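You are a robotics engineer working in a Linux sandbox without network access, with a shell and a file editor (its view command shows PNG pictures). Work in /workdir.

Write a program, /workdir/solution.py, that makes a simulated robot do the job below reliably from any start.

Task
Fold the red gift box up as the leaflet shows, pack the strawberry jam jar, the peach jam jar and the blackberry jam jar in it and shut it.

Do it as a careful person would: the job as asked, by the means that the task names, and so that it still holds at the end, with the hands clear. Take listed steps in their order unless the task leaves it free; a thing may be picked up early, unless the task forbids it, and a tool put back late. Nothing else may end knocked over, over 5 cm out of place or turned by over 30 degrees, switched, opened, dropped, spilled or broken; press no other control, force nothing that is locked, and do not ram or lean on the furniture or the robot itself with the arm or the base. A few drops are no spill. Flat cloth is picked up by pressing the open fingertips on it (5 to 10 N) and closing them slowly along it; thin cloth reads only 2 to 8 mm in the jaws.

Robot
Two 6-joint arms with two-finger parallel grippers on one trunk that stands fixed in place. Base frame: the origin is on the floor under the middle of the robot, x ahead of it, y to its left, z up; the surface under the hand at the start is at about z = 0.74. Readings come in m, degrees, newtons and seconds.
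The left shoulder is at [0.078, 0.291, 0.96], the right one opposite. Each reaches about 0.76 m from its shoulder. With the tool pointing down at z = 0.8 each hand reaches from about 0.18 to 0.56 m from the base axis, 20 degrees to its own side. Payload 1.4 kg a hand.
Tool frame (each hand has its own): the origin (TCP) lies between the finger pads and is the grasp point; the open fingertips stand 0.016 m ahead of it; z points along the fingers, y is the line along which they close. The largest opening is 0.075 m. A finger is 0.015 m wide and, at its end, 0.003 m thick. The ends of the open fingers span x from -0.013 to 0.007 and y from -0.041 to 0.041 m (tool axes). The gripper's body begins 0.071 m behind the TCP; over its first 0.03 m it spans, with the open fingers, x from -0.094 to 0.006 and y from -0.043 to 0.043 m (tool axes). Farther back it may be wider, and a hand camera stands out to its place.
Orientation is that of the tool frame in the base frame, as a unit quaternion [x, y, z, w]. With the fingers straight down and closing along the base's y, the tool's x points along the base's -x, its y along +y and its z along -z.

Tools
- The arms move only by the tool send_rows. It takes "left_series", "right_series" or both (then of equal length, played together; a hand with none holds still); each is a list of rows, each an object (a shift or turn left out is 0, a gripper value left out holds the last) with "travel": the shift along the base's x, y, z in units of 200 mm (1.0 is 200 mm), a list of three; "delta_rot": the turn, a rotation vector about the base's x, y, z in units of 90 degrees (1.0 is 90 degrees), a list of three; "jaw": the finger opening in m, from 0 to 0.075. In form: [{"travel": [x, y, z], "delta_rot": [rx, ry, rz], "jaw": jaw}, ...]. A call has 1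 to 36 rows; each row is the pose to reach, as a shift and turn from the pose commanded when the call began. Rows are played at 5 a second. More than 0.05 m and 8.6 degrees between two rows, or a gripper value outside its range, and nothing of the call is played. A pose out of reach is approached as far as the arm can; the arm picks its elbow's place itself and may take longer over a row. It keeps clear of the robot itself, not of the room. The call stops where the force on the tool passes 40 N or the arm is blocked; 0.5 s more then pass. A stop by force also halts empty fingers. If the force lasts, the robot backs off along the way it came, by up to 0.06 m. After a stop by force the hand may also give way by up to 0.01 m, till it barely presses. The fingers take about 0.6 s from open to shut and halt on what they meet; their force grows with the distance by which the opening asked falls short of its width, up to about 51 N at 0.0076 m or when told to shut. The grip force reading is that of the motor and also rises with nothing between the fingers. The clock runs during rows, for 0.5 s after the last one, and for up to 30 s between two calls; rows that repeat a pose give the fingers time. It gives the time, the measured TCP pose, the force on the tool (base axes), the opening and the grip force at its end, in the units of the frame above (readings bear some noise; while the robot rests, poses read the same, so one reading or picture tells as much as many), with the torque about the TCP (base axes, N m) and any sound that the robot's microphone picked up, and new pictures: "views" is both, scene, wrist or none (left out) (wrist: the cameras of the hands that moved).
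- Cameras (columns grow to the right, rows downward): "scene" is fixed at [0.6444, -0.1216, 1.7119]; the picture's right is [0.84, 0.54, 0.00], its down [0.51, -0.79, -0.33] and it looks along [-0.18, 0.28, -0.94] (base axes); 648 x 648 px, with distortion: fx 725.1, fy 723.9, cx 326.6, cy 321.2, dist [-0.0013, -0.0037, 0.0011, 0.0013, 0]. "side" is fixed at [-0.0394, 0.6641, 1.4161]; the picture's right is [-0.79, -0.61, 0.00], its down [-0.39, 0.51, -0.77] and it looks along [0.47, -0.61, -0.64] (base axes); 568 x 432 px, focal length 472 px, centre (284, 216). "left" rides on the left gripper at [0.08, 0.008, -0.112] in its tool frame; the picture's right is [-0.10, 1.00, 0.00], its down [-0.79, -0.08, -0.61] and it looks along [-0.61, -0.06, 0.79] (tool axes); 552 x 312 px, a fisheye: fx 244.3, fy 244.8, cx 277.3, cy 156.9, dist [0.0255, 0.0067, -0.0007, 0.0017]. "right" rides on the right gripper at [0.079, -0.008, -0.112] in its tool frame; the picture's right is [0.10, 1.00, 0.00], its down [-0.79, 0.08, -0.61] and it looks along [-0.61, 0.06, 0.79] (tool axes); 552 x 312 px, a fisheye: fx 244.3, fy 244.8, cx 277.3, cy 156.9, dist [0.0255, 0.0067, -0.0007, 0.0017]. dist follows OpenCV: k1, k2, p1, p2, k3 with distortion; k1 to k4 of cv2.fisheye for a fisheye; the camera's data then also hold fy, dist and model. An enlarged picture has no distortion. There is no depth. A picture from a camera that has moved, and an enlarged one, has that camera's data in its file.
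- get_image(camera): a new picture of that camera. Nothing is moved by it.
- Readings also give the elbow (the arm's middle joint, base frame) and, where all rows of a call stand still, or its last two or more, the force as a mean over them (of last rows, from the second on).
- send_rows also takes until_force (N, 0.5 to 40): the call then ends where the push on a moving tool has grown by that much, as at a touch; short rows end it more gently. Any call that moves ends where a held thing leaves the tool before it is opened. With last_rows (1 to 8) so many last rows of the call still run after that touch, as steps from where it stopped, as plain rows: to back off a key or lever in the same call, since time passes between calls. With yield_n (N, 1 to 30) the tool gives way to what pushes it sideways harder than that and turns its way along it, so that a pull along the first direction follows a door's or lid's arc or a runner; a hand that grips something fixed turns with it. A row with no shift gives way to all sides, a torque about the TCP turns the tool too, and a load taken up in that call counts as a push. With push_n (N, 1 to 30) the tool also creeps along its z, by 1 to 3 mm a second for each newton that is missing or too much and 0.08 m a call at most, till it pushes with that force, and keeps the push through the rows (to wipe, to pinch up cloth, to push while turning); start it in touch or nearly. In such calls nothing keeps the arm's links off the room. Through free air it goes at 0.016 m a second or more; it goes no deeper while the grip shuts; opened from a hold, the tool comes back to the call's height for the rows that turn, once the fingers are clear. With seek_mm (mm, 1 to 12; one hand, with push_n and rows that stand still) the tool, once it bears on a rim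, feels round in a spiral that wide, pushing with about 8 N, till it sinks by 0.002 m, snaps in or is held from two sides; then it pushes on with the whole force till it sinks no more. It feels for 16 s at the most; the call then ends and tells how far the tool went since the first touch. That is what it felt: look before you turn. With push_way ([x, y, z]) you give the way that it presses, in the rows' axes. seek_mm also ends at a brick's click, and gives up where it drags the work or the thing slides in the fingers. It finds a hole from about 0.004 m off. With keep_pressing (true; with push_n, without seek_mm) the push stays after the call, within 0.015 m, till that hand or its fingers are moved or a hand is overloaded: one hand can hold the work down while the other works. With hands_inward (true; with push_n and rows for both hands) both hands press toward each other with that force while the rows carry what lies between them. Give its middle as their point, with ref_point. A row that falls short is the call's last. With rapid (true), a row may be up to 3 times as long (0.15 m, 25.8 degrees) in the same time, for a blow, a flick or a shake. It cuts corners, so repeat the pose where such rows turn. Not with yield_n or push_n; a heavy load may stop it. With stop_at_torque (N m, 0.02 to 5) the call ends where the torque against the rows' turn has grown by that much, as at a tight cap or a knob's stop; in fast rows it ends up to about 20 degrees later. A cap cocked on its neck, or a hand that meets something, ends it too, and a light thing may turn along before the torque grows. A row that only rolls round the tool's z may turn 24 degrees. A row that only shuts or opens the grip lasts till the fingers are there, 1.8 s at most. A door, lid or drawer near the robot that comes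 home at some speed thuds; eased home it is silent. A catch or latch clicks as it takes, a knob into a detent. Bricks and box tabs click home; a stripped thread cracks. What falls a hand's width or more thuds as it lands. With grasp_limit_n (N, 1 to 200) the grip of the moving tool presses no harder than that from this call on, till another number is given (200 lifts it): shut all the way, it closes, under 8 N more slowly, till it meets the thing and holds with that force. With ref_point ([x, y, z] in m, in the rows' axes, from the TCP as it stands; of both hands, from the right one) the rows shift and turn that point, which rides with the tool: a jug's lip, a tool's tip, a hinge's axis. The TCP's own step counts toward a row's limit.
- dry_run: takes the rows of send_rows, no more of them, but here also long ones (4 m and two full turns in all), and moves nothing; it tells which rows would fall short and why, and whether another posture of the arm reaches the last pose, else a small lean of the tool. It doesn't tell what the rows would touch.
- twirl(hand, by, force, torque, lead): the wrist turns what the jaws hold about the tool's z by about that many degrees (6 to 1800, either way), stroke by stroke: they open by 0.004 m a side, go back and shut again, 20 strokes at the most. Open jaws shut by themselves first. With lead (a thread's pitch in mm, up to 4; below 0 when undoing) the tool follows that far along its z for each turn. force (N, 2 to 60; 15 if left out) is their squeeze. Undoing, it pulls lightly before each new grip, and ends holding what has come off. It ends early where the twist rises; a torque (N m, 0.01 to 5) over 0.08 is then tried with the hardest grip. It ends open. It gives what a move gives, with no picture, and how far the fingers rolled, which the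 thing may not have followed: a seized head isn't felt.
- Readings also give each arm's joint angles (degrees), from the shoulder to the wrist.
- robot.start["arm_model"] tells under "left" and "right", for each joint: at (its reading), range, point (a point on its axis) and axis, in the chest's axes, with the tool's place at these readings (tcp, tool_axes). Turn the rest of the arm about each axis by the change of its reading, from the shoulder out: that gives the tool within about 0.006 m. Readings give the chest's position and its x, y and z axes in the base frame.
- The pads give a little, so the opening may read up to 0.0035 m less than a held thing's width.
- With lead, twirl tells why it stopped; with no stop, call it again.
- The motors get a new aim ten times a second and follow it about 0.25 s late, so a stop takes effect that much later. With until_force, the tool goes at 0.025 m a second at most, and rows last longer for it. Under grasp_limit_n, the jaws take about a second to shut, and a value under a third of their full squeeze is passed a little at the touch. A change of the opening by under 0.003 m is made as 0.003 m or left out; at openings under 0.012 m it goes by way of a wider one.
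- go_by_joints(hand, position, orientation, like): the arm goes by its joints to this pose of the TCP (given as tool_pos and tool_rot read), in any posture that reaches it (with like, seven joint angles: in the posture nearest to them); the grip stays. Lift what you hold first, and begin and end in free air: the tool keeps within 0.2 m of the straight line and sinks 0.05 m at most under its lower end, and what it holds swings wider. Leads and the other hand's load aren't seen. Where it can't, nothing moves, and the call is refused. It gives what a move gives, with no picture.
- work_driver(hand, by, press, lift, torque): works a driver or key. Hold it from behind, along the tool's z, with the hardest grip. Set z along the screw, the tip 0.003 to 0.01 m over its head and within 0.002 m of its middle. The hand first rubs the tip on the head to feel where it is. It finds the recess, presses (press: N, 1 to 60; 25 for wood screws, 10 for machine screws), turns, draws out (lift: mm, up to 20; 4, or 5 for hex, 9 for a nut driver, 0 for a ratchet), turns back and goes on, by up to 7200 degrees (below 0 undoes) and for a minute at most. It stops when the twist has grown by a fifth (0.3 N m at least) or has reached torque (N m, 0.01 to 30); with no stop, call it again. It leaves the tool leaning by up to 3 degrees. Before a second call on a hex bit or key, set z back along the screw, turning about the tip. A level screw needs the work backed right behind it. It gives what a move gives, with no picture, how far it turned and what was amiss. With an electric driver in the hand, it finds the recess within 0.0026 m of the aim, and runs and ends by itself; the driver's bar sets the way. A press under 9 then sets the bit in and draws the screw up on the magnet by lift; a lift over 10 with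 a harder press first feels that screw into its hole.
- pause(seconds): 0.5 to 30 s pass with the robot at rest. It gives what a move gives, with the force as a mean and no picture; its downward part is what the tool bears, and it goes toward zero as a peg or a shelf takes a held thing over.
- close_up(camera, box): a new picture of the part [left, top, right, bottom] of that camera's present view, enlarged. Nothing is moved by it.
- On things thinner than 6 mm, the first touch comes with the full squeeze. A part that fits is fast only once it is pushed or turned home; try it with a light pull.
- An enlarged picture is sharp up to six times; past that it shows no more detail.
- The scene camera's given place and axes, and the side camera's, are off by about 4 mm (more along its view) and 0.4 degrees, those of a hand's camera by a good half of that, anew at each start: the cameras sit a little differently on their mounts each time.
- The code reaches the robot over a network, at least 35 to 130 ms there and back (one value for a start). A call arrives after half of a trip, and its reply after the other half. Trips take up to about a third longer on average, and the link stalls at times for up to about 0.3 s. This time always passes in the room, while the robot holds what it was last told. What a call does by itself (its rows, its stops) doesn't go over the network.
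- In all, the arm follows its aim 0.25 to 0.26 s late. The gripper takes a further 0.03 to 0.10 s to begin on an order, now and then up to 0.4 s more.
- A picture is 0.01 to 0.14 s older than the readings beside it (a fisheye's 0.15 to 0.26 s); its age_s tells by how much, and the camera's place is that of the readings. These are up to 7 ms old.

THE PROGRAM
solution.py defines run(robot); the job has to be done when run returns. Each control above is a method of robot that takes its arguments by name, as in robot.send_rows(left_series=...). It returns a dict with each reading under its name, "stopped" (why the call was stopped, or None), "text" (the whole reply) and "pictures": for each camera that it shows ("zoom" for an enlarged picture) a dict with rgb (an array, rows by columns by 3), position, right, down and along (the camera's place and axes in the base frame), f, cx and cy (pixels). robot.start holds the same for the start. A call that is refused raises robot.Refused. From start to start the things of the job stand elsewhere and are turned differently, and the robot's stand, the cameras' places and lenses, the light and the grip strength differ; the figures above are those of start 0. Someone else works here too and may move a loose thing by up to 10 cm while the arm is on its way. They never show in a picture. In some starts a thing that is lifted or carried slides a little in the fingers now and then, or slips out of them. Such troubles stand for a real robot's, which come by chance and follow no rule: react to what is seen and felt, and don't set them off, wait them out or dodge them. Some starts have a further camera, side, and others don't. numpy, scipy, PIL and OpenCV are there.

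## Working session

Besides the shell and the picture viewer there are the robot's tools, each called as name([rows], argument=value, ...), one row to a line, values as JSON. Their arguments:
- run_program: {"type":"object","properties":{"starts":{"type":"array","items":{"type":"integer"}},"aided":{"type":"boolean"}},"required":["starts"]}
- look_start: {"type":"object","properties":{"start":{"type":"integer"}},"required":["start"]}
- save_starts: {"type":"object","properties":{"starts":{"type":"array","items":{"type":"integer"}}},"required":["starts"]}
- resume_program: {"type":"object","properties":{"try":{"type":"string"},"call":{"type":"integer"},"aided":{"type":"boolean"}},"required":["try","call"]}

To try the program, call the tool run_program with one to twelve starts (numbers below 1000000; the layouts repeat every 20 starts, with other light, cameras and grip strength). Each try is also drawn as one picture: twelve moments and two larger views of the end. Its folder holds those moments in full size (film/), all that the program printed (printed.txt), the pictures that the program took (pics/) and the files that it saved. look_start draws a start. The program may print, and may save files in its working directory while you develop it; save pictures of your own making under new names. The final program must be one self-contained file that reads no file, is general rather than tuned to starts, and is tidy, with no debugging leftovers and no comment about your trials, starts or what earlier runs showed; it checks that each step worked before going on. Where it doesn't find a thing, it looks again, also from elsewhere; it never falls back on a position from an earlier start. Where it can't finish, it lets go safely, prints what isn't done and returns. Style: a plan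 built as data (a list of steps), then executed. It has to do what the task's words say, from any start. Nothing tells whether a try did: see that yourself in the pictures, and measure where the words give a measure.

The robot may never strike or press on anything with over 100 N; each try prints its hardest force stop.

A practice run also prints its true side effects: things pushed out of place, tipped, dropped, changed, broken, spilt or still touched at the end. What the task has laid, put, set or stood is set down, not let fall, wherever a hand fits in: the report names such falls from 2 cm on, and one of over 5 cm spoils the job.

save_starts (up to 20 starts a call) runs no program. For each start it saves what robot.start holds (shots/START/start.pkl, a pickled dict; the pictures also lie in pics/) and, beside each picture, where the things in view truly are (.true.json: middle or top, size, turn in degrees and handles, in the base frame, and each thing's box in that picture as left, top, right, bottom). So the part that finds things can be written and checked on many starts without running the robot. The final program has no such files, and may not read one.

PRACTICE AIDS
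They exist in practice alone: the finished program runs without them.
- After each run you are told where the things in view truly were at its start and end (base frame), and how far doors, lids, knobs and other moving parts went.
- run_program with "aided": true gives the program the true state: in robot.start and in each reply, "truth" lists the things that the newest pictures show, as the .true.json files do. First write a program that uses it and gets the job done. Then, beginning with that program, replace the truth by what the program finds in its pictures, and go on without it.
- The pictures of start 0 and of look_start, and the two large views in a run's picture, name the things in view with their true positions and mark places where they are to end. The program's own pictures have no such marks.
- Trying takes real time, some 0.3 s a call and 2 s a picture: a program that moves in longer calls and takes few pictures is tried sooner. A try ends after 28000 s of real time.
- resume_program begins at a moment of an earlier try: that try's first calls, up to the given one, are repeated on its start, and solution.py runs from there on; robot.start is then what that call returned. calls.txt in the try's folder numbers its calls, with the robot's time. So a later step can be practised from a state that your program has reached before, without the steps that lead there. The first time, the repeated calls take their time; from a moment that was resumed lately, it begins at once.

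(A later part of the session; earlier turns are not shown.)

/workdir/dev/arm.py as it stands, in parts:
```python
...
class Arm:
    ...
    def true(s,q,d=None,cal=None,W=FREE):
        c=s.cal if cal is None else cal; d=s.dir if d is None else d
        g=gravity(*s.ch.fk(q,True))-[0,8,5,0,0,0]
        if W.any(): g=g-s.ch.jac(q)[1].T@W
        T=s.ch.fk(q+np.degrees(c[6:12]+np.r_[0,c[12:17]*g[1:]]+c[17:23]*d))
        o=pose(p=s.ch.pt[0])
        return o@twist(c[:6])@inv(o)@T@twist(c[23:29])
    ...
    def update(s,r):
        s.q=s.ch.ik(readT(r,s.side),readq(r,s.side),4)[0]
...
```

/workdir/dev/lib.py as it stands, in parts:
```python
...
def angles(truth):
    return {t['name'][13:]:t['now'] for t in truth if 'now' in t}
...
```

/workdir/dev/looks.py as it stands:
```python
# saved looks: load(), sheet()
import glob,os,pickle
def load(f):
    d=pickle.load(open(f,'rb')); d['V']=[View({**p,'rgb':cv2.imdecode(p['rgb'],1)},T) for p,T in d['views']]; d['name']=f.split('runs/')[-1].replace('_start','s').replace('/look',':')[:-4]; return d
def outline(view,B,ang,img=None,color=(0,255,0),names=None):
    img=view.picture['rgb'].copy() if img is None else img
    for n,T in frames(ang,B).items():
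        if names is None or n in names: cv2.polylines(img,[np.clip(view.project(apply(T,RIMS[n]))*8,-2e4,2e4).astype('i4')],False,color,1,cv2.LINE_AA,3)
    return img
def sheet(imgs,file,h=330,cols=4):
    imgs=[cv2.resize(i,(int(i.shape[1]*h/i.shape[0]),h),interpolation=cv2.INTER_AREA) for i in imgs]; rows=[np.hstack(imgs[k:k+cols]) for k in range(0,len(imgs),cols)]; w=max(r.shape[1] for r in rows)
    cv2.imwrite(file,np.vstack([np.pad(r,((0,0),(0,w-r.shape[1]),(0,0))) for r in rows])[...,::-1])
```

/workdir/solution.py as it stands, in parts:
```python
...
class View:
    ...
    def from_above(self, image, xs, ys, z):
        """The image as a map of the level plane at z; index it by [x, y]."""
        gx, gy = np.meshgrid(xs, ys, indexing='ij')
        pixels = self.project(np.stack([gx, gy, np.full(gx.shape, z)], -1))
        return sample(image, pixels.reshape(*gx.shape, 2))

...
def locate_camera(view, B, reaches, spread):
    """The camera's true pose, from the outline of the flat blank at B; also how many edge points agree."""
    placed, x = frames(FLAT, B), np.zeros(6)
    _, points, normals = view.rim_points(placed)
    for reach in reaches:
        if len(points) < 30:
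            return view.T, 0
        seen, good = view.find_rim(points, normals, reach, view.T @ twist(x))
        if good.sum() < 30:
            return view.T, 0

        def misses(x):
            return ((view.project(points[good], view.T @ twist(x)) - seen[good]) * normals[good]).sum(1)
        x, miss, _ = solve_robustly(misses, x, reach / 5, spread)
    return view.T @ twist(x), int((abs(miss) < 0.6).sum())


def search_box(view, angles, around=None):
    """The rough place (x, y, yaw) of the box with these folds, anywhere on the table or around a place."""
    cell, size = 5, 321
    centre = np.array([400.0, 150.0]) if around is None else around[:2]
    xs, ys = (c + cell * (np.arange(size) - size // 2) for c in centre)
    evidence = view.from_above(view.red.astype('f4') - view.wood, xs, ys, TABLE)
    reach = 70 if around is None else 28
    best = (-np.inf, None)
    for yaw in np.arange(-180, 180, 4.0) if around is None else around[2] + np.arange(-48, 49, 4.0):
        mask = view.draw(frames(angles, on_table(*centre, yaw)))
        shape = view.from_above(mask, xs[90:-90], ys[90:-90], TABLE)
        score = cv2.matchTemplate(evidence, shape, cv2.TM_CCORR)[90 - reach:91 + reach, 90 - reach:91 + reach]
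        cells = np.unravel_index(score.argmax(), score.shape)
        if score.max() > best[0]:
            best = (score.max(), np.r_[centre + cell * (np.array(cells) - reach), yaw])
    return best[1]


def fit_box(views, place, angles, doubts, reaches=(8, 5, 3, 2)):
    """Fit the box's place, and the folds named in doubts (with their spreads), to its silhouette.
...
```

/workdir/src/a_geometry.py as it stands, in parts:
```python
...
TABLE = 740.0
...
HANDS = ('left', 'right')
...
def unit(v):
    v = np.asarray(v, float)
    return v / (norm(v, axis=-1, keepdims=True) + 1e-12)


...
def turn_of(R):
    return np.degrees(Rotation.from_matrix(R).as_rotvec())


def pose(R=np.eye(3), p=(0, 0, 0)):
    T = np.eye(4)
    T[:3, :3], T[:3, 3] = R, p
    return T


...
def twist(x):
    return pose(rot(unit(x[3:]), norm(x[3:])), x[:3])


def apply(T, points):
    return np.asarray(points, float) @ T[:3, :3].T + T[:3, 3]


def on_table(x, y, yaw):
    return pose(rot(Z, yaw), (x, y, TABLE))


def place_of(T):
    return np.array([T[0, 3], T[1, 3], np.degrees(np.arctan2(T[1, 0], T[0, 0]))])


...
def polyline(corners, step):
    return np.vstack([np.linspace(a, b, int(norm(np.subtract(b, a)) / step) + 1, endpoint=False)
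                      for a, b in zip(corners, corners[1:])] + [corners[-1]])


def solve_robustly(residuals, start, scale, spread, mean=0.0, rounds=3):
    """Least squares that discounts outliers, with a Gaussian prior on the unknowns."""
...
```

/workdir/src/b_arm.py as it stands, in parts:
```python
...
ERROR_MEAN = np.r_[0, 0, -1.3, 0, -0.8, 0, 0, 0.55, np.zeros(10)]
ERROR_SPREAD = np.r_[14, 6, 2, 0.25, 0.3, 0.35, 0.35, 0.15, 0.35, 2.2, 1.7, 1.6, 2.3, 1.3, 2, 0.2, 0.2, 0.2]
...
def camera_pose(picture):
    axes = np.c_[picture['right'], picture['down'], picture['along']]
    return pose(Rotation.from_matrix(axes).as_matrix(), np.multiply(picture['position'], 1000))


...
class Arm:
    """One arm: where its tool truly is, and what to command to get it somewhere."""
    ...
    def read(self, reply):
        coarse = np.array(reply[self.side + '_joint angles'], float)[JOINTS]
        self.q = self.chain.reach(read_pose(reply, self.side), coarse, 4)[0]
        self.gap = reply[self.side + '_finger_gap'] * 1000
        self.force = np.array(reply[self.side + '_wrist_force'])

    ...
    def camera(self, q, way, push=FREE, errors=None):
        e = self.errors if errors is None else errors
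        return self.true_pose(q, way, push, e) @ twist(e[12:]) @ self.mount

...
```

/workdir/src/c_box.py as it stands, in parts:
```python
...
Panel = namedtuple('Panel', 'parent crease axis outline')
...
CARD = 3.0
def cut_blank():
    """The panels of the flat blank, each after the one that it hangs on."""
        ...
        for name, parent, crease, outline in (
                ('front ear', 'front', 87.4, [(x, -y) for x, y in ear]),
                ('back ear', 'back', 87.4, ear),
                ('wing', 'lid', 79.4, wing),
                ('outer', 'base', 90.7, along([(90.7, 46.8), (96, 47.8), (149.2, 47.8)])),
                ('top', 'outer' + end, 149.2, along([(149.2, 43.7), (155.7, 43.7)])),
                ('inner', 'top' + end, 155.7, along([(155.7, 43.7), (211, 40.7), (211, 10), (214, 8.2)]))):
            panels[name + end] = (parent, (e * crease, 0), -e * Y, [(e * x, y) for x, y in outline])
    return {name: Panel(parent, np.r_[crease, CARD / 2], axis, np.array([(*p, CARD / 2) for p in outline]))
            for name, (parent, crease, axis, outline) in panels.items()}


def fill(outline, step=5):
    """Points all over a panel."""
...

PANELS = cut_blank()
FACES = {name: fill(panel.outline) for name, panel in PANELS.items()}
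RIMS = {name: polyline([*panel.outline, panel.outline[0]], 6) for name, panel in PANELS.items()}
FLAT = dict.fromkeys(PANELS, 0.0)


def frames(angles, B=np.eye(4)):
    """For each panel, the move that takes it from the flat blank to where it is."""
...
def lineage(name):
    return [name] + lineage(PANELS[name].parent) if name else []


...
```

View /tmp/s.png

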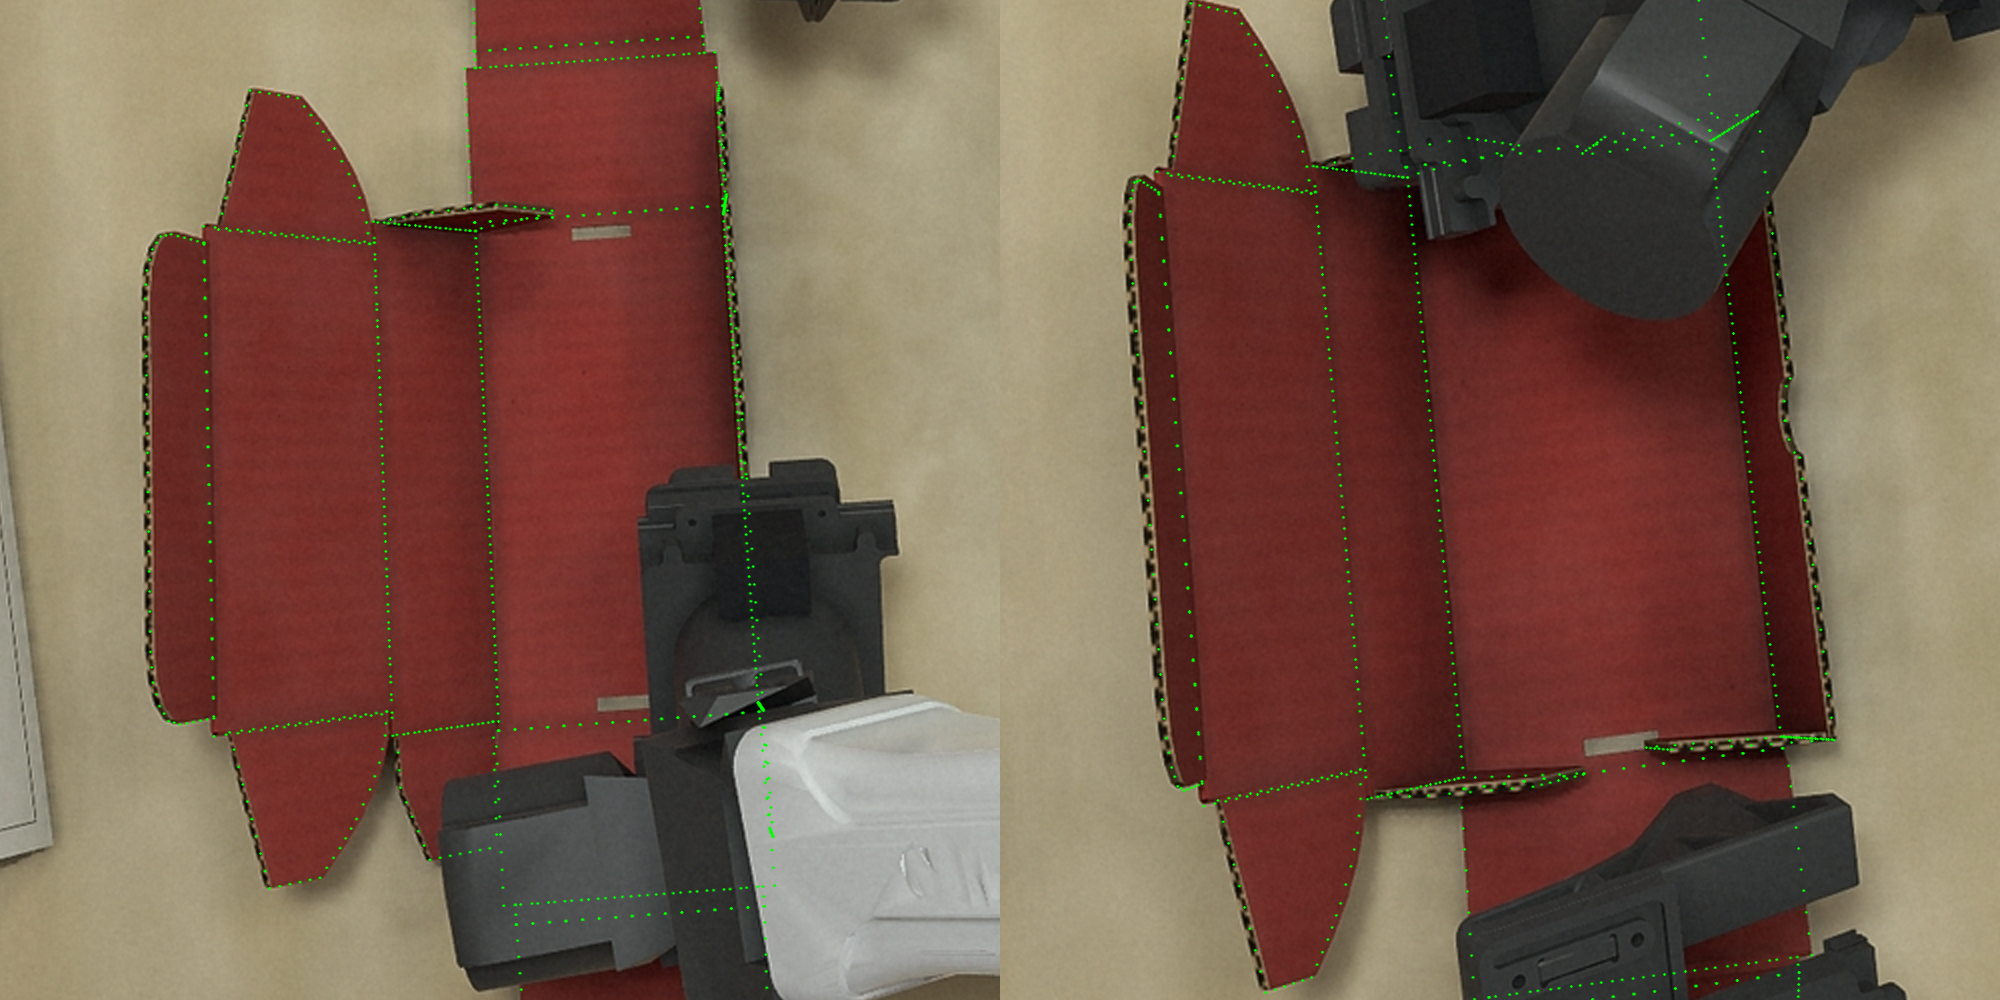

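```bash
cd /workdir; cp src/d_vision.py dev/d_vision_old.py; cp src/c_box.py dev/c_box_old.py; cat dev/t_cal3.py; python3 - <<'E'
import pickle,glob,numpy as np
for k in range(20):
    s=pickle.load(open(f'/workdir/shots/{k}/start.pkl','rb')); p=s['pictures']['scene']
    print(k,np.round(p['position'],2),np.round(p['along'],2),round(p['f']),p['rgb'].shape[:2],s['pictures']['left']['rgb'].shape[:2],round(s['pictures']['left']['f']),s['pictures']['left'].get('model'),'side' in s['pictures'])
E
```

```text
import pickle,glob,time,sys
exec(''.join(open(f).read() for f in sorted(glob.glob('/workdir/src/[a-e]_*.py'))))
np.set_printoptions(precision=2,suppress=True,linewidth=250)
D=pickle.load(open('/tmp/cal.pkl','rb')); S=[]
for (n,h),(O,st,place) in D.items():
    a=Arm(st,h)
    def f(e,O=O): return np.concatenate([np.r_[(T:=a.true_pose(q,w,errors=e))[:3,3]-(G:=C@inv(a.mount))[:3,3],2.6*turn_of(T[:3,:3]@G[:3,:3].T)] for q,w,C,*_ in O])
    e=solve_robustly(f,np.zeros(29),20.0,ERROR_SPREAD*20,rounds=2)[0]
    r=f(e); J=np.array([(f(e+d)-r)/1e-3 for d in np.eye(29)*1e-3]).T; y=J@e-r
    Jq=J[:,6:12]; rep=lambda F:Jq*np.repeat(np.array(F),6,0)
    L=np.array([a.chain.load(o[0]) for o in O]); Q=np.array([o[0] for o in O]); lag=np.array([o[4]-o[0] for o in O])
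    ln=[]
    for o in O:
        P=a.chain.links(o[0])[1]; ln.append(np.vstack([np.array([unit(P[i+1]-P[i]) for i in (1,2,3)]).T,np.zeros((3,3))]))
    S.append((y,dict(base=J[:,:6],off=Jq,sag=rep(L-[0,8,5,0,0,0])[:,1:],way=J[:,17:23],tool=J[:,23:],sign=rep(np.tanh(L/0.1))[:,3:],gain=rep((Q-[0,30,130,0,90,0])/100),sq=rep(((Q-[0,30,130,0,90,0])/60)**2),lag=rep(lag),len=np.vstack(ln))))
SP=dict(base=[14,6,3,.5,.5,.5],off=[.5,.5,.5,2,2,2],sag=[.08,.1,.8,.8,.8],way=[.15]*6,tool=[2,2,2,.5,.5,.5],sign=[.3]*3,gain=[.5]*6,sq=[.2]*6,lag=[.3]*6,len=[1.5]*3)
def ev(keys,show=False):
    sp=np.concatenate([SP[k] for k in keys]); mu=np.zeros(len(sp)); w=np.tile([1/.4,1/.4,1/.3,1/.25,1/.25,1/.25],10)
    for it in range(60):
        E=[];V=[]
        for y,F in S:
            A=np.hstack([F[k] for k in keys])*w[:,None]; C=inv(A.T@A+np.diag(sp**-2)); E.append(mu+C@A.T@(y*w-A@mu)); V.append(np.diag(C))
        mu=np.mean(E,0); sp=np.sqrt(np.var(E,0)+np.mean(V,0))
    loo=[]
    for y,F in S:
        A=np.hstack([F[k] for k in keys])*w[:,None]
        for i in range(10):
            m=np.arange(60)//6!=i; e=mu+np.linalg.solve(A[m].T@A[m]+np.diag(sp**-2),A[m].T@((y*w)[m]-A[m]@mu)); loo.append(((A@e)/w-y)[~m])
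    print(keys[5:],np.sqrt(np.mean(np.square(loo),0)))
    if show:
        i=0
        for k in keys: n=len(SP[k]); print('   ',k,mu[i:i+n].round(3),sp[i:i+n].round(3)); i+=n
b=['base','off','sag','way','tool']; ev(b,True)
for k in ('sign','gain','sq','lag','len'): ev(b+[k])
ev(b+['sign','gain','sq','lag','len'],True)
0 [ 0.64 -0.12  1.71] [-0.18  0.28 -0.94] 725 (648, 648) (312, 552) 244 fisheye True
1 [ 0.11 -0.13  1.83] [ 0.27  0.17 -0.95] 637 (648, 648) (312, 552) 244 fisheye True
2 [0.53 0.07 1.85] [-0.09 -0.1  -0.99] 548 (648, 648) (312, 552) 244 fisheye True
3 [0.27 0.09 1.85] [ 0.09 -0.1  -0.99] 537 (648, 648) (312, 552) 244 fisheye True
4 [0.21 0.31 1.83] [ 0.21 -0.21 -0.95] 596 (648, 648) (312, 552) 244 fisheye True
5 [0.35 0.28 1.76] [ 0.   -0.23 -0.97] 685 (648, 648) (312, 552) 244 fisheye True
6 [0.3  0.32 1.77] [ 0.18 -0.22 -0.96] 516 (648, 648) (312, 552) 244 fisheye True
7 [0.12 0.39 2.05] [ 0.17 -0.28 -0.94] 769 (648, 648) (312, 552) 244 fisheye True
8 [0.25 0.36 1.84] [ 0.19 -0.17 -0.97] 599 (648, 648) (312, 552) 244 fisheye True
9 [0.53 0.16 1.78] [-0.14 -0.18 -0.97] 691 (648, 648) (312, 552) 244 fisheye True
10 [0.36 0.26 1.78] [-0.02 -0.27 -0.96] 666 (648, 648) (312, 552) 244 fisheye True
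11 [0.44 0.17 1.79] [-0.08 -0.23 -0.97] 603 (648, 648) (312, 552) 244 fisheye True
12 [0.47 0.18 1.81] [-0.12 -0.23 -0.96] 622 (648, 648) (312, 552) 244 fisheye True
13 [0.1  0.29 2.2 ] [ 0.21 -0.13 -0.97] 755 (648, 648) (312, 552) 244 fisheye True
14 [0.01 0.46 2.05] [ 0.29 -0.31 -0.91] 798 (648, 648) (312, 552) 244 fisheye True
15 [0.3  0.42 2.13] [ 0.03 -0.25 -0.97] 866 (648, 648) (312, 552) 244 fisheye True
16 [0.2  0.32 2.12] [ 0.24 -0.19 -0.95] 860 (648, 648) (312, 552) 244 fisheye True
17 [0.37 0.41 2.09] [-0.04 -0.31 -0.95] 866 (648, 648) (312, 552) 244 fisheye True
18 [0.25 0.33 1.74] [ 0.17 -0.26 -0.95] 544 (648, 648) (312, 552) 244 fisheye True
19 [0.15 0.39 1.72] [ 0.29 -0.34 -0.9 ] 519 (648, 648) (312, 552) 244 fisheye True
```

```bash
cd /workdir; python3 - <<'E'
s=open('src/c_box.py').read()
s=s.replace('''    return {name: Panel(parent, np.r_[crease, CARD / 2], axis, np.array([(*p, CARD / 2) for p in outline]))
            for name, (parent, crease, axis, outline) in panels.items()}
''','''    for name, (parent, crease, axis, outline) in panels.items():
        anticlockwise = int(np.sign(cv2.contourArea(np.array(outline, 'f4'), True)))
        panels[name] = Panel(parent, np.r_[crease, CARD / 2], axis,
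                             np.array([(*p, CARD / 2) for p in outline[::anticlockwise]]))
    return panels
''')
s=s.replace('''PANELS = cut_blank()
FACES = {name: fill(panel.outline) for name, panel in PANELS.items()}
RIMS = {name: polyline([*panel.outline, panel.outline[0]], 6) for name, panel in PANELS.items()}
FLAT = dict.fromkeys(PANELS, 0.0)
''','''def stretches():
    """The panels' rims in short pieces: their ends, their panel's number, whether they are cut and not creased."""
    for number, (name, panel) in enumerate(PANELS.items()):
        creases = [p for other, p in PANELS.items() if p.parent and name in (other, p.parent)]
        rim = polyline([*panel.outline, panel.outline[0]], 7)
        for ends in np.stack([rim[:-1], rim[1:]], 1):
            yield ends, number, all(norm(np.cross(ends - p.crease, p.axis)) > 0.2 for p in creases)


PANELS = cut_blank()
FACES = {name: fill(panel.outline) for name, panel in PANELS.items()}
RIM, OWNER, CUT = map(np.array, zip(*stretches()))
FLAT = dict.fromkeys(PANELS, 0.0)
''')
open('src/c_box.py','w').write(s)
E
cat > src/d_vision.py <<'E'
# ---------------------------------------------------------------- pictures

def hues(rgb):
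    """How much redder than green, and how much greener than blue."""
    r, g, b = np.moveaxis(rgb, -1, 0)
    return (r - g) / (r + g + 10), (g - b) / (g + b + 10)


def is_red(rgb):
    warm, yellow = hues(rgb)
    return (warm > 0.27) & (yellow < 0.2) & (rgb[..., 0] > 22)


def is_buff(rgb):
    """The colour of the table, and of the card's cut edges."""
    warm, yellow = hues(rgb)
    return (warm < 0.22) & (yellow > 0.06) & (rgb[..., 1] > 30)


def sample(image, pixels):
    pixels = np.asarray(pixels, 'f4')
    return cv2.remap(image.astype('f4'), pixels[..., 0], pixels[..., 1], cv2.INTER_LINEAR)


class View:
    """A picture and its camera's pose."""

    def __init__(self, picture, T=None):
        self.picture = picture
        self.T = camera_pose(picture) if T is None else T
        self.rgb = cv2.GaussianBlur(picture['rgb'].astype('f4'), (0, 0), 0.8)
        self.evidence = is_red(self.rgb).astype('f4') - is_buff(self.rgb)
        self.size = np.array(self.evidence.shape[::-1])

    def project(self, points, T=None):
        p, T = self.picture, self.T if T is None else T
        d = (np.reshape(points, (-1, 3)) - T[:3, 3]) @ T[:3, :3]
        k = p.get('dist')
        if p.get('model') == 'fisheye':
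            r = np.hypot(d[:, 0], d[:, 1]) + 1e-9
            t = np.arctan2(r, d[:, 2])
            xy = d[:, :2] * (t * np.polyval([*k[3::-1], 1], np.minimum(t * t, 2.5)) / r)[:, None]
        else:
            xy = d[:, :2] / np.maximum(d[:, 2:], 1)
            if k is not None:
                x, y = xy.T
                r2 = np.minimum(x * x + y * y, 2)
                g = 1 + r2 * (k[0] + r2 * k[1])
                xy = np.c_[x * g + 2 * k[2] * x * y + k[3] * (r2 + 2 * x * x),
                           y * g + k[2] * (r2 + 2 * y * y) + 2 * k[3] * x * y]
        return (xy * [p['f'], p.get('fy', p['f'])] + [p['cx'], p['cy']]).reshape(*np.shape(points)[:-1], 2)

    def from_above(self, image, xs, ys, z):
        """The image as a map of the level plane at z; index it by [x, y]."""
        gx, gy = np.meshgrid(xs, ys, indexing='ij')
        return sample(image, self.project(np.stack([gx, gy, np.full(gx.shape, z)], -1)))

    def rims(self, placed):
        """The rims on the card's near and far faces, which way round they run, and where its thickness shows."""
        T = np.array(list(placed.values()))[OWNER]
        ends, normal = RIM @ T[:, :3, :3].swapaxes(1, 2) + T[:, None, :3, 3], T[:, :3, 2]
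        sight = self.T[:3, 3] - ends[:, 0]
        side = np.sign((sight * normal).sum(1))
        up = (normal * side[:, None] * CARD / 2)[:, None]
        return ends + up, ends - up, side, (sight * np.cross(ends[:, 1] - ends[:, 0], normal)).sum(1) > 0

    def draw(self, placed):
        """What the camera would see: 1 + a panel's number where that is red, the negative on its cut edges."""
        near, far, _, shows = self.rims(placed)
        quads = np.clip(self.project(np.hstack([near, far[:, ::-1]])) * 8, -2e4, 2e4).round().astype('i4')
        distance = np.bincount(OWNER, norm(near[:, 0] - self.T[:3, 3], axis=1)) / np.bincount(OWNER)
        distance[0] = np.inf
        labels = np.zeros(self.evidence.shape, 'i2')
        for k in np.argsort(-distance).tolist():
            own = OWNER == k
            cv2.fillPoly(labels, quads[own & shows & ~CUT], k + 1, shift=3)
            cv2.fillPoly(labels, quads[own & shows & CUT], -k - 1, shift=3)
            cv2.fillPoly(labels, quads[None, own, 0], k + 1, shift=3)
        return labels

    def likeness(self, placed):
        return self.evidence[self.draw(placed) > 0].sum()

    def borders(self, placed):
        """Where red should end in the picture: the panels, the pieces of rim, and the normals out of the red."""
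        labels, (near, far, side, shows) = self.draw(placed), self.rims(placed)
        which = np.r_[np.flatnonzero(CUT | ~shows), np.flatnonzero(shows)]
        ends = np.vstack([near[CUT | ~shows], far[shows]])
        way = side[which] * np.r_[np.ones((CUT | ~shows).sum()), np.where(CUT[shows], -1, 1)]
        pixels = self.project(ends)
        along = pixels[:, 1] - pixels[:, 0]
        normals = unit(along)[:, ::-1] * [-1, 1] * way[:, None]
        across = (pixels.mean(1)[:, None] + normals[:, None] * np.array([-3, -1.2, 1.5, 2.5])[:, None]).round()
        seen = labels[tuple(np.clip(across, 0, self.size - 1).astype(int).T[::-1])].T
        good = ((seen[:, :2] > 0).all(1) & (seen[:, 2:] <= 0).all(1) & (abs(seen[:, 1:3]).T == OWNER[which] + 1).any(0)
                & (abs(across - self.size / 2) < self.size / 2 - 2).all((1, 2)) & (norm(along, axis=1) > 2))
        return OWNER[which[good]], ends[good], normals[good]

    def find_borders(self, ends, normals, reach, T=None):
        """Look along the normals for where red card ends; tells also where it is found, and where it should be."""
        steps, rows = np.arange(-reach - 3, reach + 3.01, 0.5), np.arange(len(ends))
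        pixels = self.project(ends, T)
        colours = np.mean([sample(self.rgb, (pixels[:, 0] * t + pixels[:, 1] * (1 - t))[:, None]
                                  + normals[:, None] * steps[:, None]) for t in (0.1, 0.3, 0.5, 0.7, 0.9)], axis=0)
        redness, red, buff = colours[..., 0] - colours[..., 1], is_red(colours), is_buff(colours)
        drop = (redness[:, 5:-7] - redness[:, 7:-5]) / (abs(redness[:, :-12]) + 8)
        score = np.where(red[:, 1:-11] & (buff[:, 10:-2] | buff[:, 12:]), drop * (1 - 0.3 * abs(steps[6:-6]) / reach), 0)
        best = np.clip(score.argmax(1), 1, score.shape[1] - 2)
        before, peak, after = (drop[rows, best + k] for k in (-1, 0, 1))
        nudge = 0.25 * (before - after) / np.minimum(before - 2 * peak + after, -1e-6)
        found = (score[rows, best] > 0.08) & (abs(nudge) < 0.8)
        in_sight = (red | buff)[:, len(steps) // 2 + np.array([-5, 5])].all(1)
        return self.project(ends.mean(1), T) + normals * (steps[6 + best] + nudge)[:, None], found, in_sight


def locate_camera(view, B, reaches, spread):
    """The camera's true pose, from the outline of the flat blank at B; also how many edge points agree."""
    x, (_, ends, normals) = np.zeros(6), view.borders(frames(FLAT, B))
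    for reach in reaches:
        if len(ends) < 30:
            return view.T, 0
        seen, found, _ = view.find_borders(ends, normals, reach, view.T @ twist(x))
        if found.sum() < 30:
            return view.T, 0

        def misses(x):
            return ((view.project(ends.mean(1), view.T @ twist(x)) - seen) * normals).sum(1)[found]
        x, miss, _ = solve_robustly(misses, x, reach / 5, spread)
    return view.T @ twist(x), int((abs(miss) < 0.6).sum())


def search_box(view, angles, around=None):
    """The rough place (x, y, yaw) of the box with these folds, anywhere on the table or around a place."""
    cell, size = 5, 321
    centre = np.array([400.0, 150.0]) if around is None else around[:2]
    xs, ys = (c + cell * (np.arange(size) - size // 2) for c in centre)
    evidence = view.from_above(view.evidence, xs, ys, TABLE)
    reach = 70 if around is None else 28
    best = (-np.inf, None)
    for yaw in np.arange(-180, 180, 4.0) if around is None else around[2] + np.arange(-48, 49, 4.0):
        shape = view.from_above(view.draw(frames(angles, on_table(*centre, yaw))) > 0, xs[90:-90], ys[90:-90], TABLE)
        score = cv2.matchTemplate(evidence, shape, cv2.TM_CCORR)[90 - reach:91 + reach, 90 - reach:91 + reach]
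        cells = np.unravel_index(score.argmax(), score.shape)
        if score.max() > best[0]:
            best = (score.max(), np.r_[centre + cell * (np.array(cells) - reach), yaw])
    return best[1]


class Fit:
    """The box's place, and the folds named in doubts (with their spreads), fitted to pictures."""

    def __init__(self, views, place, angles, doubts):
        self.views, self.fixed, self.names = views, angles, list(doubts)
        self.mean = self.x = np.r_[place, [angles[name] for name in doubts]]
        self.spread = np.r_[12, 12, 6, list(doubts.values())]
        for k in (0, 1, 2, 0, 1):
            self.scan(k, [0.15, 0.3, 0.5, 0.75, 1, 1.4])
        self.refine(6, 4)
        for k in np.flatnonzero(self.spread[3:] > 5) + 3:
            self.scan(k, [0.3, 0.6, 0.9, 1.3, 1.8, 2.4, 3.2, 4.2, 5.5, 7, 9])
        self.refine(6, 4, 3, 2)

    def shape(self, x):
        return {**self.fixed, **dict(zip(self.names, x[3:]))}, on_table(*x[:3])

    def scan(self, k, offsets):
        """Try other values of one unknown, and keep the one at which the red areas match best."""
        def worth(x):
            return (sum(view.likeness(frames(*self.shape(x))) for view in self.views)
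                    - 90 * np.log1p(((x[k] - self.mean[k]) / self.spread[k]) ** 2))
        trials = self.x + np.outer(np.r_[0, offsets, np.negative(offsets)], np.eye(len(self.x))[k]) * self.spread[k]
        self.x = max((x for x in trials if x is trials[0] or k < 3 or -8 < x[k] < 176), key=worth, default=self.x)

    def refine(self, *reaches):
        """Least squares on the borders of the red; notes the share of them that agree, and what stays in doubt."""
        hangs_on = np.array([[name in lineage(panel) for name in self.names] for panel in PANELS])
        for reach in reaches:
            start, (angles, B) = self.x, self.shape(self.x)
            placed, rows, in_sight = frames(angles, B), [np.zeros((0, len(start) + 2))], 0
            for view in self.views:
                panels, ends, normals = view.borders(placed)
                if not len(ends):
                    continue
                slack = reach * (1.7 if view.picture.get('model') == 'fisheye' else 1)
                seen, found, visible = view.find_borders(ends, normals, np.round(slack))
                points = ends.mean(1)
                motions = [X + 0 * points, Y + 0 * points, np.cross(Z, points - B[:3, 3]) * np.radians(1)]
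                for k, name in enumerate(self.names):
                    T, panel = placed[name], PANELS[name]
                    swing = np.cross(T[:3, :3] @ panel.axis, points - apply(T, panel.crease))
                    motions.append(swing * np.radians(1) * hangs_on[panels, k, None])
                u = view.project(points)
                slopes = ((view.project(points + np.array(motions) / 10) - u) * normals).sum(2).T * 10
                rows.append(np.c_[((u - seen) * normals).sum(1), np.full(len(u), slack / 3), slopes][found])
                in_sight += (visible | found).sum()
            miss, scale, slopes = np.split(np.vstack(rows), [1, 2], axis=1)
            mean = np.where(abs(start - self.mean) < 2 * self.spread, self.mean, start)
            self.x, miss, doubt = solve_robustly(lambda x: miss[:, 0] + slopes @ (x - start), start, scale[:, 0],
                                                 self.spread, mean)
        self.angles, self.B = self.shape(self.x)
        self.share, self.doubts = (abs(miss) < 1.5 * scale[:, 0]).sum() / max(in_sight, 25), doubt


E
cat > dev/t_look.py <<'E'
import sys,time
exec(''.join(open(f).read() for f in sorted(__import__('glob').glob('/workdir/src/[a-e]_*.py')))); exec(open('/workdir/dev/looks.py').read())
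pat=sys.argv[1:] or ['069*','073*','074*','075*','076*','081*']
use=os.environ.get('V','01'); MIN=int(os.environ.get('MIN',0))
for f in sorted(sum([glob.glob(f'/workdir/runs/{p}/look*.pkl') for p in pat],[])):
    d=load(f); g=d['guess']; t0=time.process_time()
    if d['step']<MIN: continue
    doubts={n:10 for n,a in g[1].items() if abs(a)>3}
    if 'back' in doubts: doubts.update({n:3 for n in PANELS if n not in doubts and n!='base'})
    V=[v for k,v in enumerate(d['V']) if str(k) in use]
    if not V: continue
    F=Fit(V,g[0],g[1],doubts); a=F.angles; u=F.doubts
    e=place_of(inv(d['B'])@F.B)
    print(d['name'],d['step'],len(V),'e',e.round(1),'%.2f'%F.share,' '.join(f"{k.replace(' ','')}:{d['ang'].get(k,0):.0f}{a[k]-d['ang'].get(k,0):+.0f}({u[3+i]:.0f})" for i,k in enumerate(doubts) if abs(a[k]-d['ang'].get(k,0))>2.5),'%.1fs'%(time.process_time()-t0))
E
MIN=4 python3 dev/t_look.py 069_start10 074* 075* 076*
```

```text
069s10:149 4 2 e [-0.7 -0.5  0.1] 0.92  0.3s
069s10:166 5 2 e [-0.5 -0.2  0.3] 0.91  0.3s
069s10:182 6 2 e [ 0.1 -0.6 -0.1] 0.94  0.3s
069s10:199 7 2 e [-0.1 -0.8 -0.2] 0.81 tuck:27-3(1) 0.4s
074s10:199 7 2 e [-0.  -0.9 -0.2] 0.81 tuck:27-3(1) 0.4s
074s10:204 7 2 e [-0.5  0.  -0.3] 0.93  0.4s
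074s10:222 8 2 e [ 0.7 -0.   0.5] 0.95  0.5s
074s10:243 9 2 e [ 0.2 -0.5  0.3] 0.90  0.5s
074s10:264 10 2 e [-0.1 -0.2  0.5] 0.88  0.6s
074s10:271 11 2 e [0.6 0.3 0. ] 0.94  0.6s
074s10:278 12 2 e [ 0.  -0.1 -0.2] 0.87 innerL:25-3(3) 0.6s
074s10:285 13 2 e [ 0.4 -0.5 -0.3] 0.84  0.7s
074s10:307 14 2 e [ 0.  -0.3 -0.1] 0.89  0.8s
074s10:315 15 2 e [ 0.  -0.5  0.4] 0.89  0.7s
074s10:322 16 2 e [0.9 0.2 0.4] 0.85 outerR:22-3(4) innerR:18+3(7) 0.8s
074s10:329 17 2 e [ 0.1 -0.7 -0.2] 0.87  0.9s
074s10:347 18 2 e [-0.2 -0.4 -0.4] 0.84 topL:38+3(6) innerL:23-8(7) frontearR:92+3(0) topR:49+8(5) innerR:18-6(5) 1.0s
074s10:355 19 2 e [ 0.9 -0.3  0.4] 0.82 outerL:19-3(1) innerL:23+3(5) backearR:87+4(2) topR:49+3(7) 1.1s
074s10:358 19 2 e [0.6 0.  0. ] 0.85 outerL:19-3(1) topL:38+3(6) backearR:86+4(3) 1.1s
075s10:344 18 2 e [-0.1 -0.6 -0.3] 0.81 outerL:20-3(1) topL:38+6(4) innerL:23-3(5) 1.1s
075s10:362 19 2 e [ 0.8 -0.3  0.1] 0.87 frontearL:90+4(10) outerL:90+3(1) topL:64+29(10) innerL:116-26(10) frontearR:92+4(1) topR:49+6(5) innerR:18-5(5) 1.1s
076s10:344 18 2 e [-0.1 -0.5 -0.3] 0.80 outerL:20-4(1) topL:38+6(4) 1.0s
076s10:362 19 2 e [ 0.5 -0.5  0.1] 0.88 frontearL:90+4(10) outerL:90+4(1) topL:64+28(10) innerL:116-26(10) frontearR:92+3(1) topR:49+5(5) innerR:18-4(5) 1.1s
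076s10:373 19 1 e [ 1.  -0.2  0.4] 0.83 front:90-11(0) back:55+36(2) outerR:22-6(2) topR:49+5(7) innerR:18+4(7) 0.5s
```

```bash
cd /workdir; python3 dev/t_look.py 069_start16 069_start7 069_start17 | awk '{printf "%s | ", $0} NR%2==0{print ""}' | sed 's/069s//g; s/ 0\.[0-9]s//g' | cut -c1-170; echo; cat dev/t_cal.py; cat dev/t_cal2.py
```

```text
16:004 1 1 e [ 0. -0.  0.] 0.94  | 16:022 1 1 e [ 0. -0.  0.] 0.94  | 
16:023 2 1 e [ 0. -0.  0.] 0.94  | 16:044 3 2 e [0.1 0.  0. ] 0.91  | 
16:055 3 2 e [-0.4 -0.4  0.4] 0.82  | 16:064 3 1 e [0.2 0.1 0.2] 0.93  | 
16:067 3 2 e [0.3 0.  0.2] 0.82  | 16:076 3 1 e [ 0.2 -0.3  0. ] 0.92  | 
16:079 3 2 e [ 0.2 -0.2 -0. ] 0.80  | 16:088 3 1 e [ 0.2  0.9 -0.1] 0.87  | 
16:091 3 2 e [ 0.3  1.  -0.1] 0.72  | 16:100 3 1 e [0.3 0.2 0.4] 0.94  | 
16:103 3 2 e [0.3 0.1 0.4] 0.73  | 17:004 1 1 e [0. 0. 0.] 0.94  | 
17:022 1 1 e [0. 0. 0.] 0.95  | 17:023 2 1 e [0. 0. 0.] 0.94  | 
17:044 3 2 e [0.  0.1 0. ] 0.85  | 17:055 3 2 e [ 0.3  0.6 -0.9] 0.89  | 
17:064 3 1 e [-55.1   2.2  -2.2] 0.13  | 17:067 3 2 e [ 0.2  1.1 -0.1] 0.87  | 
17:076 3 1 e [ 0.7  1.3 -0.6] 0.96  | 17:079 3 2 e [ 0.7  1.3 -0.6] 0.92  | 
17:088 3 1 e [ 0.7  1.1 -0.4] 0.91  | 17:091 3 2 e [ 0.6  1.1 -0.4] 0.94  | 
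17:100 3 1 e [ 0.5  1.2 -0.5] 0.93  | 17:103 3 2 e [ 0.5  1.2 -0.5] 0.95  | 
17:112 3 1 e [ 1.   0.2 -0.9] 0.94  | 17:115 3 2 e [ 1.1  0.3 -0.9] 0.95  | 
17:124 3 1 e [ 1.6 -0.3 -0.4] 0.95  | 17:127 3 2 e [ 1.6 -0.3 -0.4] 0.93  | 
17:136 3 1 e [ 2.  -1.4 -0. ] 0.86  | 17:139 3 2 e [ 2.1 -1.5 -0.1] 0.92  | 
17:148 3 1 e [ 1.5 -1.3  0.1] 0.93  | 17:152 4 2 e [ 1.5 -1.2  0.1] 0.94  | 
7:004 1 1 e [ 0.  0. -0.] 0.95  | 7:022 1 1 e [ 0.  0. -0.] 0.94  | 
7:023 2 1 e [ 0.  0. -0.] 0.93  | 7:044 3 2 e [-0.2  0.1 -0.1] 0.88  | 
7:055 3 2 e [0.2 0.  0.3] 0.78  | 7:064 3 1 e [ 0.7 -0.5  0.6] 0.93  | 
7:067 3 2 e [ 0.6 -0.5  0.6] 0.73  | 7:076 3 1 e [ 0.3 -0.2  0.3] 0.91  | 
7:079 3 2 e [ 0.4 -0.3  0.3] 0.79  | 7:088 3 1 e [ 0.3 -0.5  0.3] 0.94  | 
7:091 3 2 e [ 0.4 -0.5  0.3] 0.94  | 7:100 3 1 e [-1.1 -0.5  0.4] 0.93  | 
7:103 3 2 e [-1.2 -0.3  0.4] 0.87  | 7:110 3 1 e [-0.1  0.1  0.3] 0.94  | 
7:114 4 2 e [-0.1 -0.1  0.3] 0.93  | 

import pickle,glob,time,sys
exec(''.join(open(f).read() for f in sorted(glob.glob('/workdir/src/[a-e]_*.py'))))
np.set_printoptions(precision=2,suppress=True,linewidth=220)
out={}
for d in sorted(glob.glob('/workdir/runs/066_start*')):
    log=pickle.load(open(d+'/log.pkl','rb')); v=View(log['scene']['pictures']['scene']); z=View(log['zoom']['pictures']['zoom'])
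    place=fit_box([v],search_box(v,FLAT),FLAT,{})[0]; B=on_table(*place)
    T,n=locate_camera(z,B,(12,6,3,3),[4,4,8,.4,.4,.4]); fix=T@inv(z.T); T2,n2=locate_camera(v,B,(3,2),[4,4,8,.4,.4,.4])
    v.T=fix@v.T; p2=fit_box([v],place,FLAT,{})
    print(d[-7:],z.rgb.shape,n,(T-z.T)[:3,3],(T2-camera_pose(v.picture))[:3,3],p2[0]-place,round(p2[3],2))
    for h in HANDS:
        a=Arm(log['start'],h); O=[]
        for hh,q,row,r in log['shots']:
            if hh!=h: continue
            w=View(r['pictures'][h],a.true_pose(q,row[2])@a.mount); C,n=locate_camera(w,B,(30,20,12,6,3,3),[10]*3+[3.5]*3)
            w.T=C; C,n=locate_camera(w,B,(3,2),[10]*3+[3.5]*3)
            O.append((q,row[2],C,n,row[1]))
        out[d[-7:],h]=(O,log['start'],place)
        print('  ',h,[o[3] for o in O])
for k in out: out[k][1]['pictures']={h:{**p,'rgb':None} for h,p in out[k][1]['pictures'].items()}
pickle.dump(out,open('/tmp/cal.pkl','wb'))
import pickle,glob,time,sys
exec(''.join(open(f).read() for f in sorted(glob.glob('/workdir/src/[a-e]_*.py'))))
np.set_printoptions(precision=2,suppress=True,linewidth=250)
D=pickle.load(open('/tmp/cal.pkl','rb'))
def fit(a,O,spread,mean):
    def f(e):
        return np.concatenate([np.r_[(T:=a.true_pose(q,w,errors=e))[:3,3]-(G:=C@inv(a.mount))[:3,3],2.6*turn_of(T[:3,:3]@G[:3,:3].T)] for q,w,C,*_ in O])
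    return solve_robustly(f,mean+np.zeros(29),1.0,spread,mean,rounds=2)
P=[];ALL=[]
for (n,h),(O,st,place) in D.items():
    a=Arm(st,h); t=time.time()
    e,_,_=solve_robustly(lambda e:np.concatenate([np.r_[(T:=a.true_pose(q,w,errors=e))[:3,3]-(G:=C@inv(a.mount))[:3,3],2.6*turn_of(T[:3,:3]@G[:3,:3].T)] for q,w,C,*_ in O]),np.zeros(29),20.0,ERROR_SPREAD*20,rounds=1)
    def f(e,O=O): return np.concatenate([np.r_[(T:=a.true_pose(q,w,errors=e))[:3,3]-(G:=C@inv(a.mount))[:3,3],2.6*turn_of(T[:3,:3]@G[:3,:3].T)] for q,w,C,*_ in O])
    e,r,sd=solve_robustly(f,e,0.7,ERROR_SPREAD,rounds=3); P.append(e)
    loo=np.array([f(solve_robustly(lambda x:f(x,O[:i]+O[i+1:]),e,0.7,ERROR_SPREAD,rounds=1)[0],[O[i]]) for i in range(10)])
    print(n,h[0],'res',r.reshape(-1,6).std(0),'loo',np.sqrt((loo**2).mean(0)),'lag',np.abs([o[0]-o[4] for o in O]).mean(0))
P=np.array(P); print('mean',P.mean(0)); print('std',P.std(0)); print('sd',sd); print('L',P[::2].mean(0)); print('R',P[1::2].mean(0))
```

```bash
cd /workdir; cat > dev/t_cal4.py <<'E'
import pickle,glob,time,sys
OLD=len(sys.argv)>1
exec(''.join(open(f).read() for f in (['src/a_geometry.py','src/b_arm.py']+(['dev/c_box_old.py','dev/d_vision_old.py'] if OLD else ['src/c_box.py','src/d_vision.py']))))
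np.set_printoptions(precision=2,suppress=True,linewidth=220)
R=[];E=[]
for d in sorted(glob.glob('/workdir/runs/066_start*')):
    log=pickle.load(open(d+'/log.pkl','rb')); v=View(log['scene']['pictures']['scene']); z=View(log['zoom']['pictures']['zoom'])
    B=on_table(*fit_box([v],search_box(v,FLAT),FLAT,{})[0]) if OLD else Fit([v],search_box(v,FLAT),FLAT,{}).B
    T,n0=locate_camera(z,B,(12,6,3,3),[4,4,8,.4,.4,.4]); line=[d[-7:],n0,(T-z.T)[:3,3]]
    for h in HANDS:
        a=Arm(log['start'],h); O=[]; N=[]
        for hh,q,row,r in log['shots']:
            if hh!=h: continue
            w=View(r['pictures'][h],a.camera(q,row[2]))
            for reaches in ((30,20,12,6,3,3),(3,2)): w.T,n=locate_camera(w,B,reaches,[10]*3+[3.5]*3)
            N.append(n)
            if n>50: O.append((q,row[2],w.T))
        def misses(errors):
            cameras = [(a.camera(q, way, errors=errors), T) for q, way, T in O]
            return np.hstack([np.r_[C[:3, 3] - T[:3, 3], 2 * turn_of(C[:3, :3] @ T[:3, :3].T)] for C, T in cameras])
        rough = solve_robustly(misses, ERROR_MEAN, 20.0, ERROR_SPREAD * 20, ERROR_MEAN, rounds=2)[0]
        e, miss, _ = solve_robustly(misses, rough, 0.7, ERROR_SPREAD, ERROR_MEAN); R.append(miss.reshape(-1,6)); E.append(e)
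        line+=[min(N),int(np.median(N)),'%.2f %.1f'%(np.median(abs(miss)),abs(miss).max())]
    print(*line)
print(np.sqrt((np.vstack(R)**2).mean(0))); print(np.mean(E,0)); print(np.std(E,0))
E
python3 dev/t_cal4.py; python3 dev/t_cal4.py old | tail -3
```

```text
_start0 249 [-11.05   6.26  -3.32] 106 128 0.20 1.3 112 137 0.17 0.9
_start1 238 [ 4.38  0.36 -7.45] 114 134 0.25 1.8 98 136 0.14 1.8
start10 227 [ 6.5  -6.77 -9.11] 115 130 0.20 0.9 107 129 0.20 1.0
start11 248 [10.86  1.73  2.97] 103 132 0.20 1.1 107 132 0.13 1.1
start13 259 [ 3.38 -6.68 -1.03] 96 127 0.19 2.7 111 134 0.21 1.5
start16 263 [ 0.66 -1.89 -3.47] 98 117 0.20 0.9 108 148 0.21 1.6
start17 252 [ -9.09 -13.52   1.5 ] 111 127 0.15 1.9 115 132 0.17 1.1
start19 248 [-6.7  -6.67 -0.38] 112 122 0.21 2.2 115 141 0.15 1.0
_start2 256 [ 3.09 -1.07  3.99] 90 130 0.20 1.1 101 128 0.26 1.8
_start6 251 [ 8.91 -2.08 -5.11] 107 125 0.18 1.6 92 129 0.25 1.4
_start7 220 [-4.14 -4.34 -2.98] 92 110 0.20 2.0 105 113 0.18 1.0
_start9 261 [ 5.36 -3.75 -3.2 ] 116 138 0.12 0.7 118 126 0.17 1.8
[0.55 0.54 0.42 0.23 0.23 0.24]
[-1.97 -2.12 -1.22 -0.06 -0.86  0.04 -0.05  0.55 -0.04 -0.62 -0.57 -0.42  0.12  0.16 -0.52 -0.07 -0.1  -0.01]
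[12.37  4.62  0.99  0.1   0.12  0.22  0.21  0.03  0.21  2.15  1.55  1.88  2.12  1.04  1.6   0.09  0.1   0.03]
[0.64 0.65 0.42 0.26 0.26 0.25]
[-1.76 -2.15 -1.38 -0.05 -0.85  0.04 -0.06  0.55 -0.01 -0.64 -0.57 -0.42  0.24  0.15 -0.8  -0.08 -0.11 -0.01]
[12.38  4.58  1.06  0.1   0.13  0.21  0.2   0.03  0.2   2.15  1.55  1.88  2.15  0.99  1.64  0.09  0.1   0.03]
```

```bash
cd /workdir; cat > dev/pre.py <<'E'
import pickle,glob,time,sys,json,os
exec(''.join(open(f).read() for f in sorted(glob.glob('/workdir/src/[a-y]_*.py')))); exec(open('/workdir/dev/looks.py').read())
np.set_printoptions(precision=1,suppress=True,linewidth=200)
def things(k,cam='scene'): return {t['name']:t for f in glob.glob(f'/workdir/shots/{k}/pics/*{cam}.true.json') for t in json.load(open(f))['things']}
E
cat > /tmp/t3.py <<'E'
exec(open('/workdir/dev/pre.py').read())
ims=[]
for k in range(20):
    s=pickle.load(open(f'/workdir/shots/{k}/start.pkl','rb')); v=View(s['pictures']['scene']); T=things(k)
    J=np.array([t['centre'] for n,t in T.items() if 'jam' in n])*1e3
    if k==0: print([n for n in T if 'red gift' not in n], [t for n,t in T.items() if 'jam' in n][0])
    print(k,[n for n in T if 'jam' in n and 'strawb' not in n and 'peach' not in n and 'blackb' not in n],len(J),end='; ')
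    if not len(J): continue
    c=J.mean(0); ims.append(v.from_above(s['pictures']['scene']['rgb'],c[0]-np.arange(-130,130,1.),c[1]-np.arange(-130,130,1.),779).astype('u1'))
sheet(ims,'/tmp/s.png',260,7)
E
python3 /tmp/t3.py; ls runs/067_start10/pics | head -30; ls runs/067_start10/ | head -30
```

```text
['strawberry jam jar', 'peach jam jar', 'blackberry jam jar', 'tasting jar tray'] {'name': 'strawberry jam jar', 'centre': [0.351, -0.158, 0.761], 'size': [0.042, 0.042, 0.035], 'yaw': -77.0, 'tilt': 0, 'foot_top_z': [0.744, 0.779], 'box': [101, 449, 139, 484]}
0 [] 3; 1 [] 3; 2 [] 3; 3 [] 3; 4 [] 3; 5 [] 3; 6 [] 3; 7 [] 3; 8 [] 3; 9 [] 3; 10 [] 3; 11 [] 3; 12 [] 3; 13 [] 3; 14 [] 3; 15 [] 3; 16 [] 3; 17 [] 3; 18 [] 3; 19 [] 3; 349_scene.json
349_scene.png
350_zoom.json
350_zoom.png
408_scene.json
408_scene.png
409_zoom.json
409_zoom.png
420_scene.json
420_scene.png
421_zoom.json
421_zoom.png
431_scene.json
431_scene.png
432_zoom.json
432_zoom.png
437_scene.json
437_scene.png
438_zoom.json
438_zoom.png
calls.txt
film
film.png
log.txt
p01_rolled_scene.png
p02_packed_scene.png
p03_wingR_scene.png
p04_wingL_scene.png
p05_wings_scene.png
pics
printed.txt
solution.py
```

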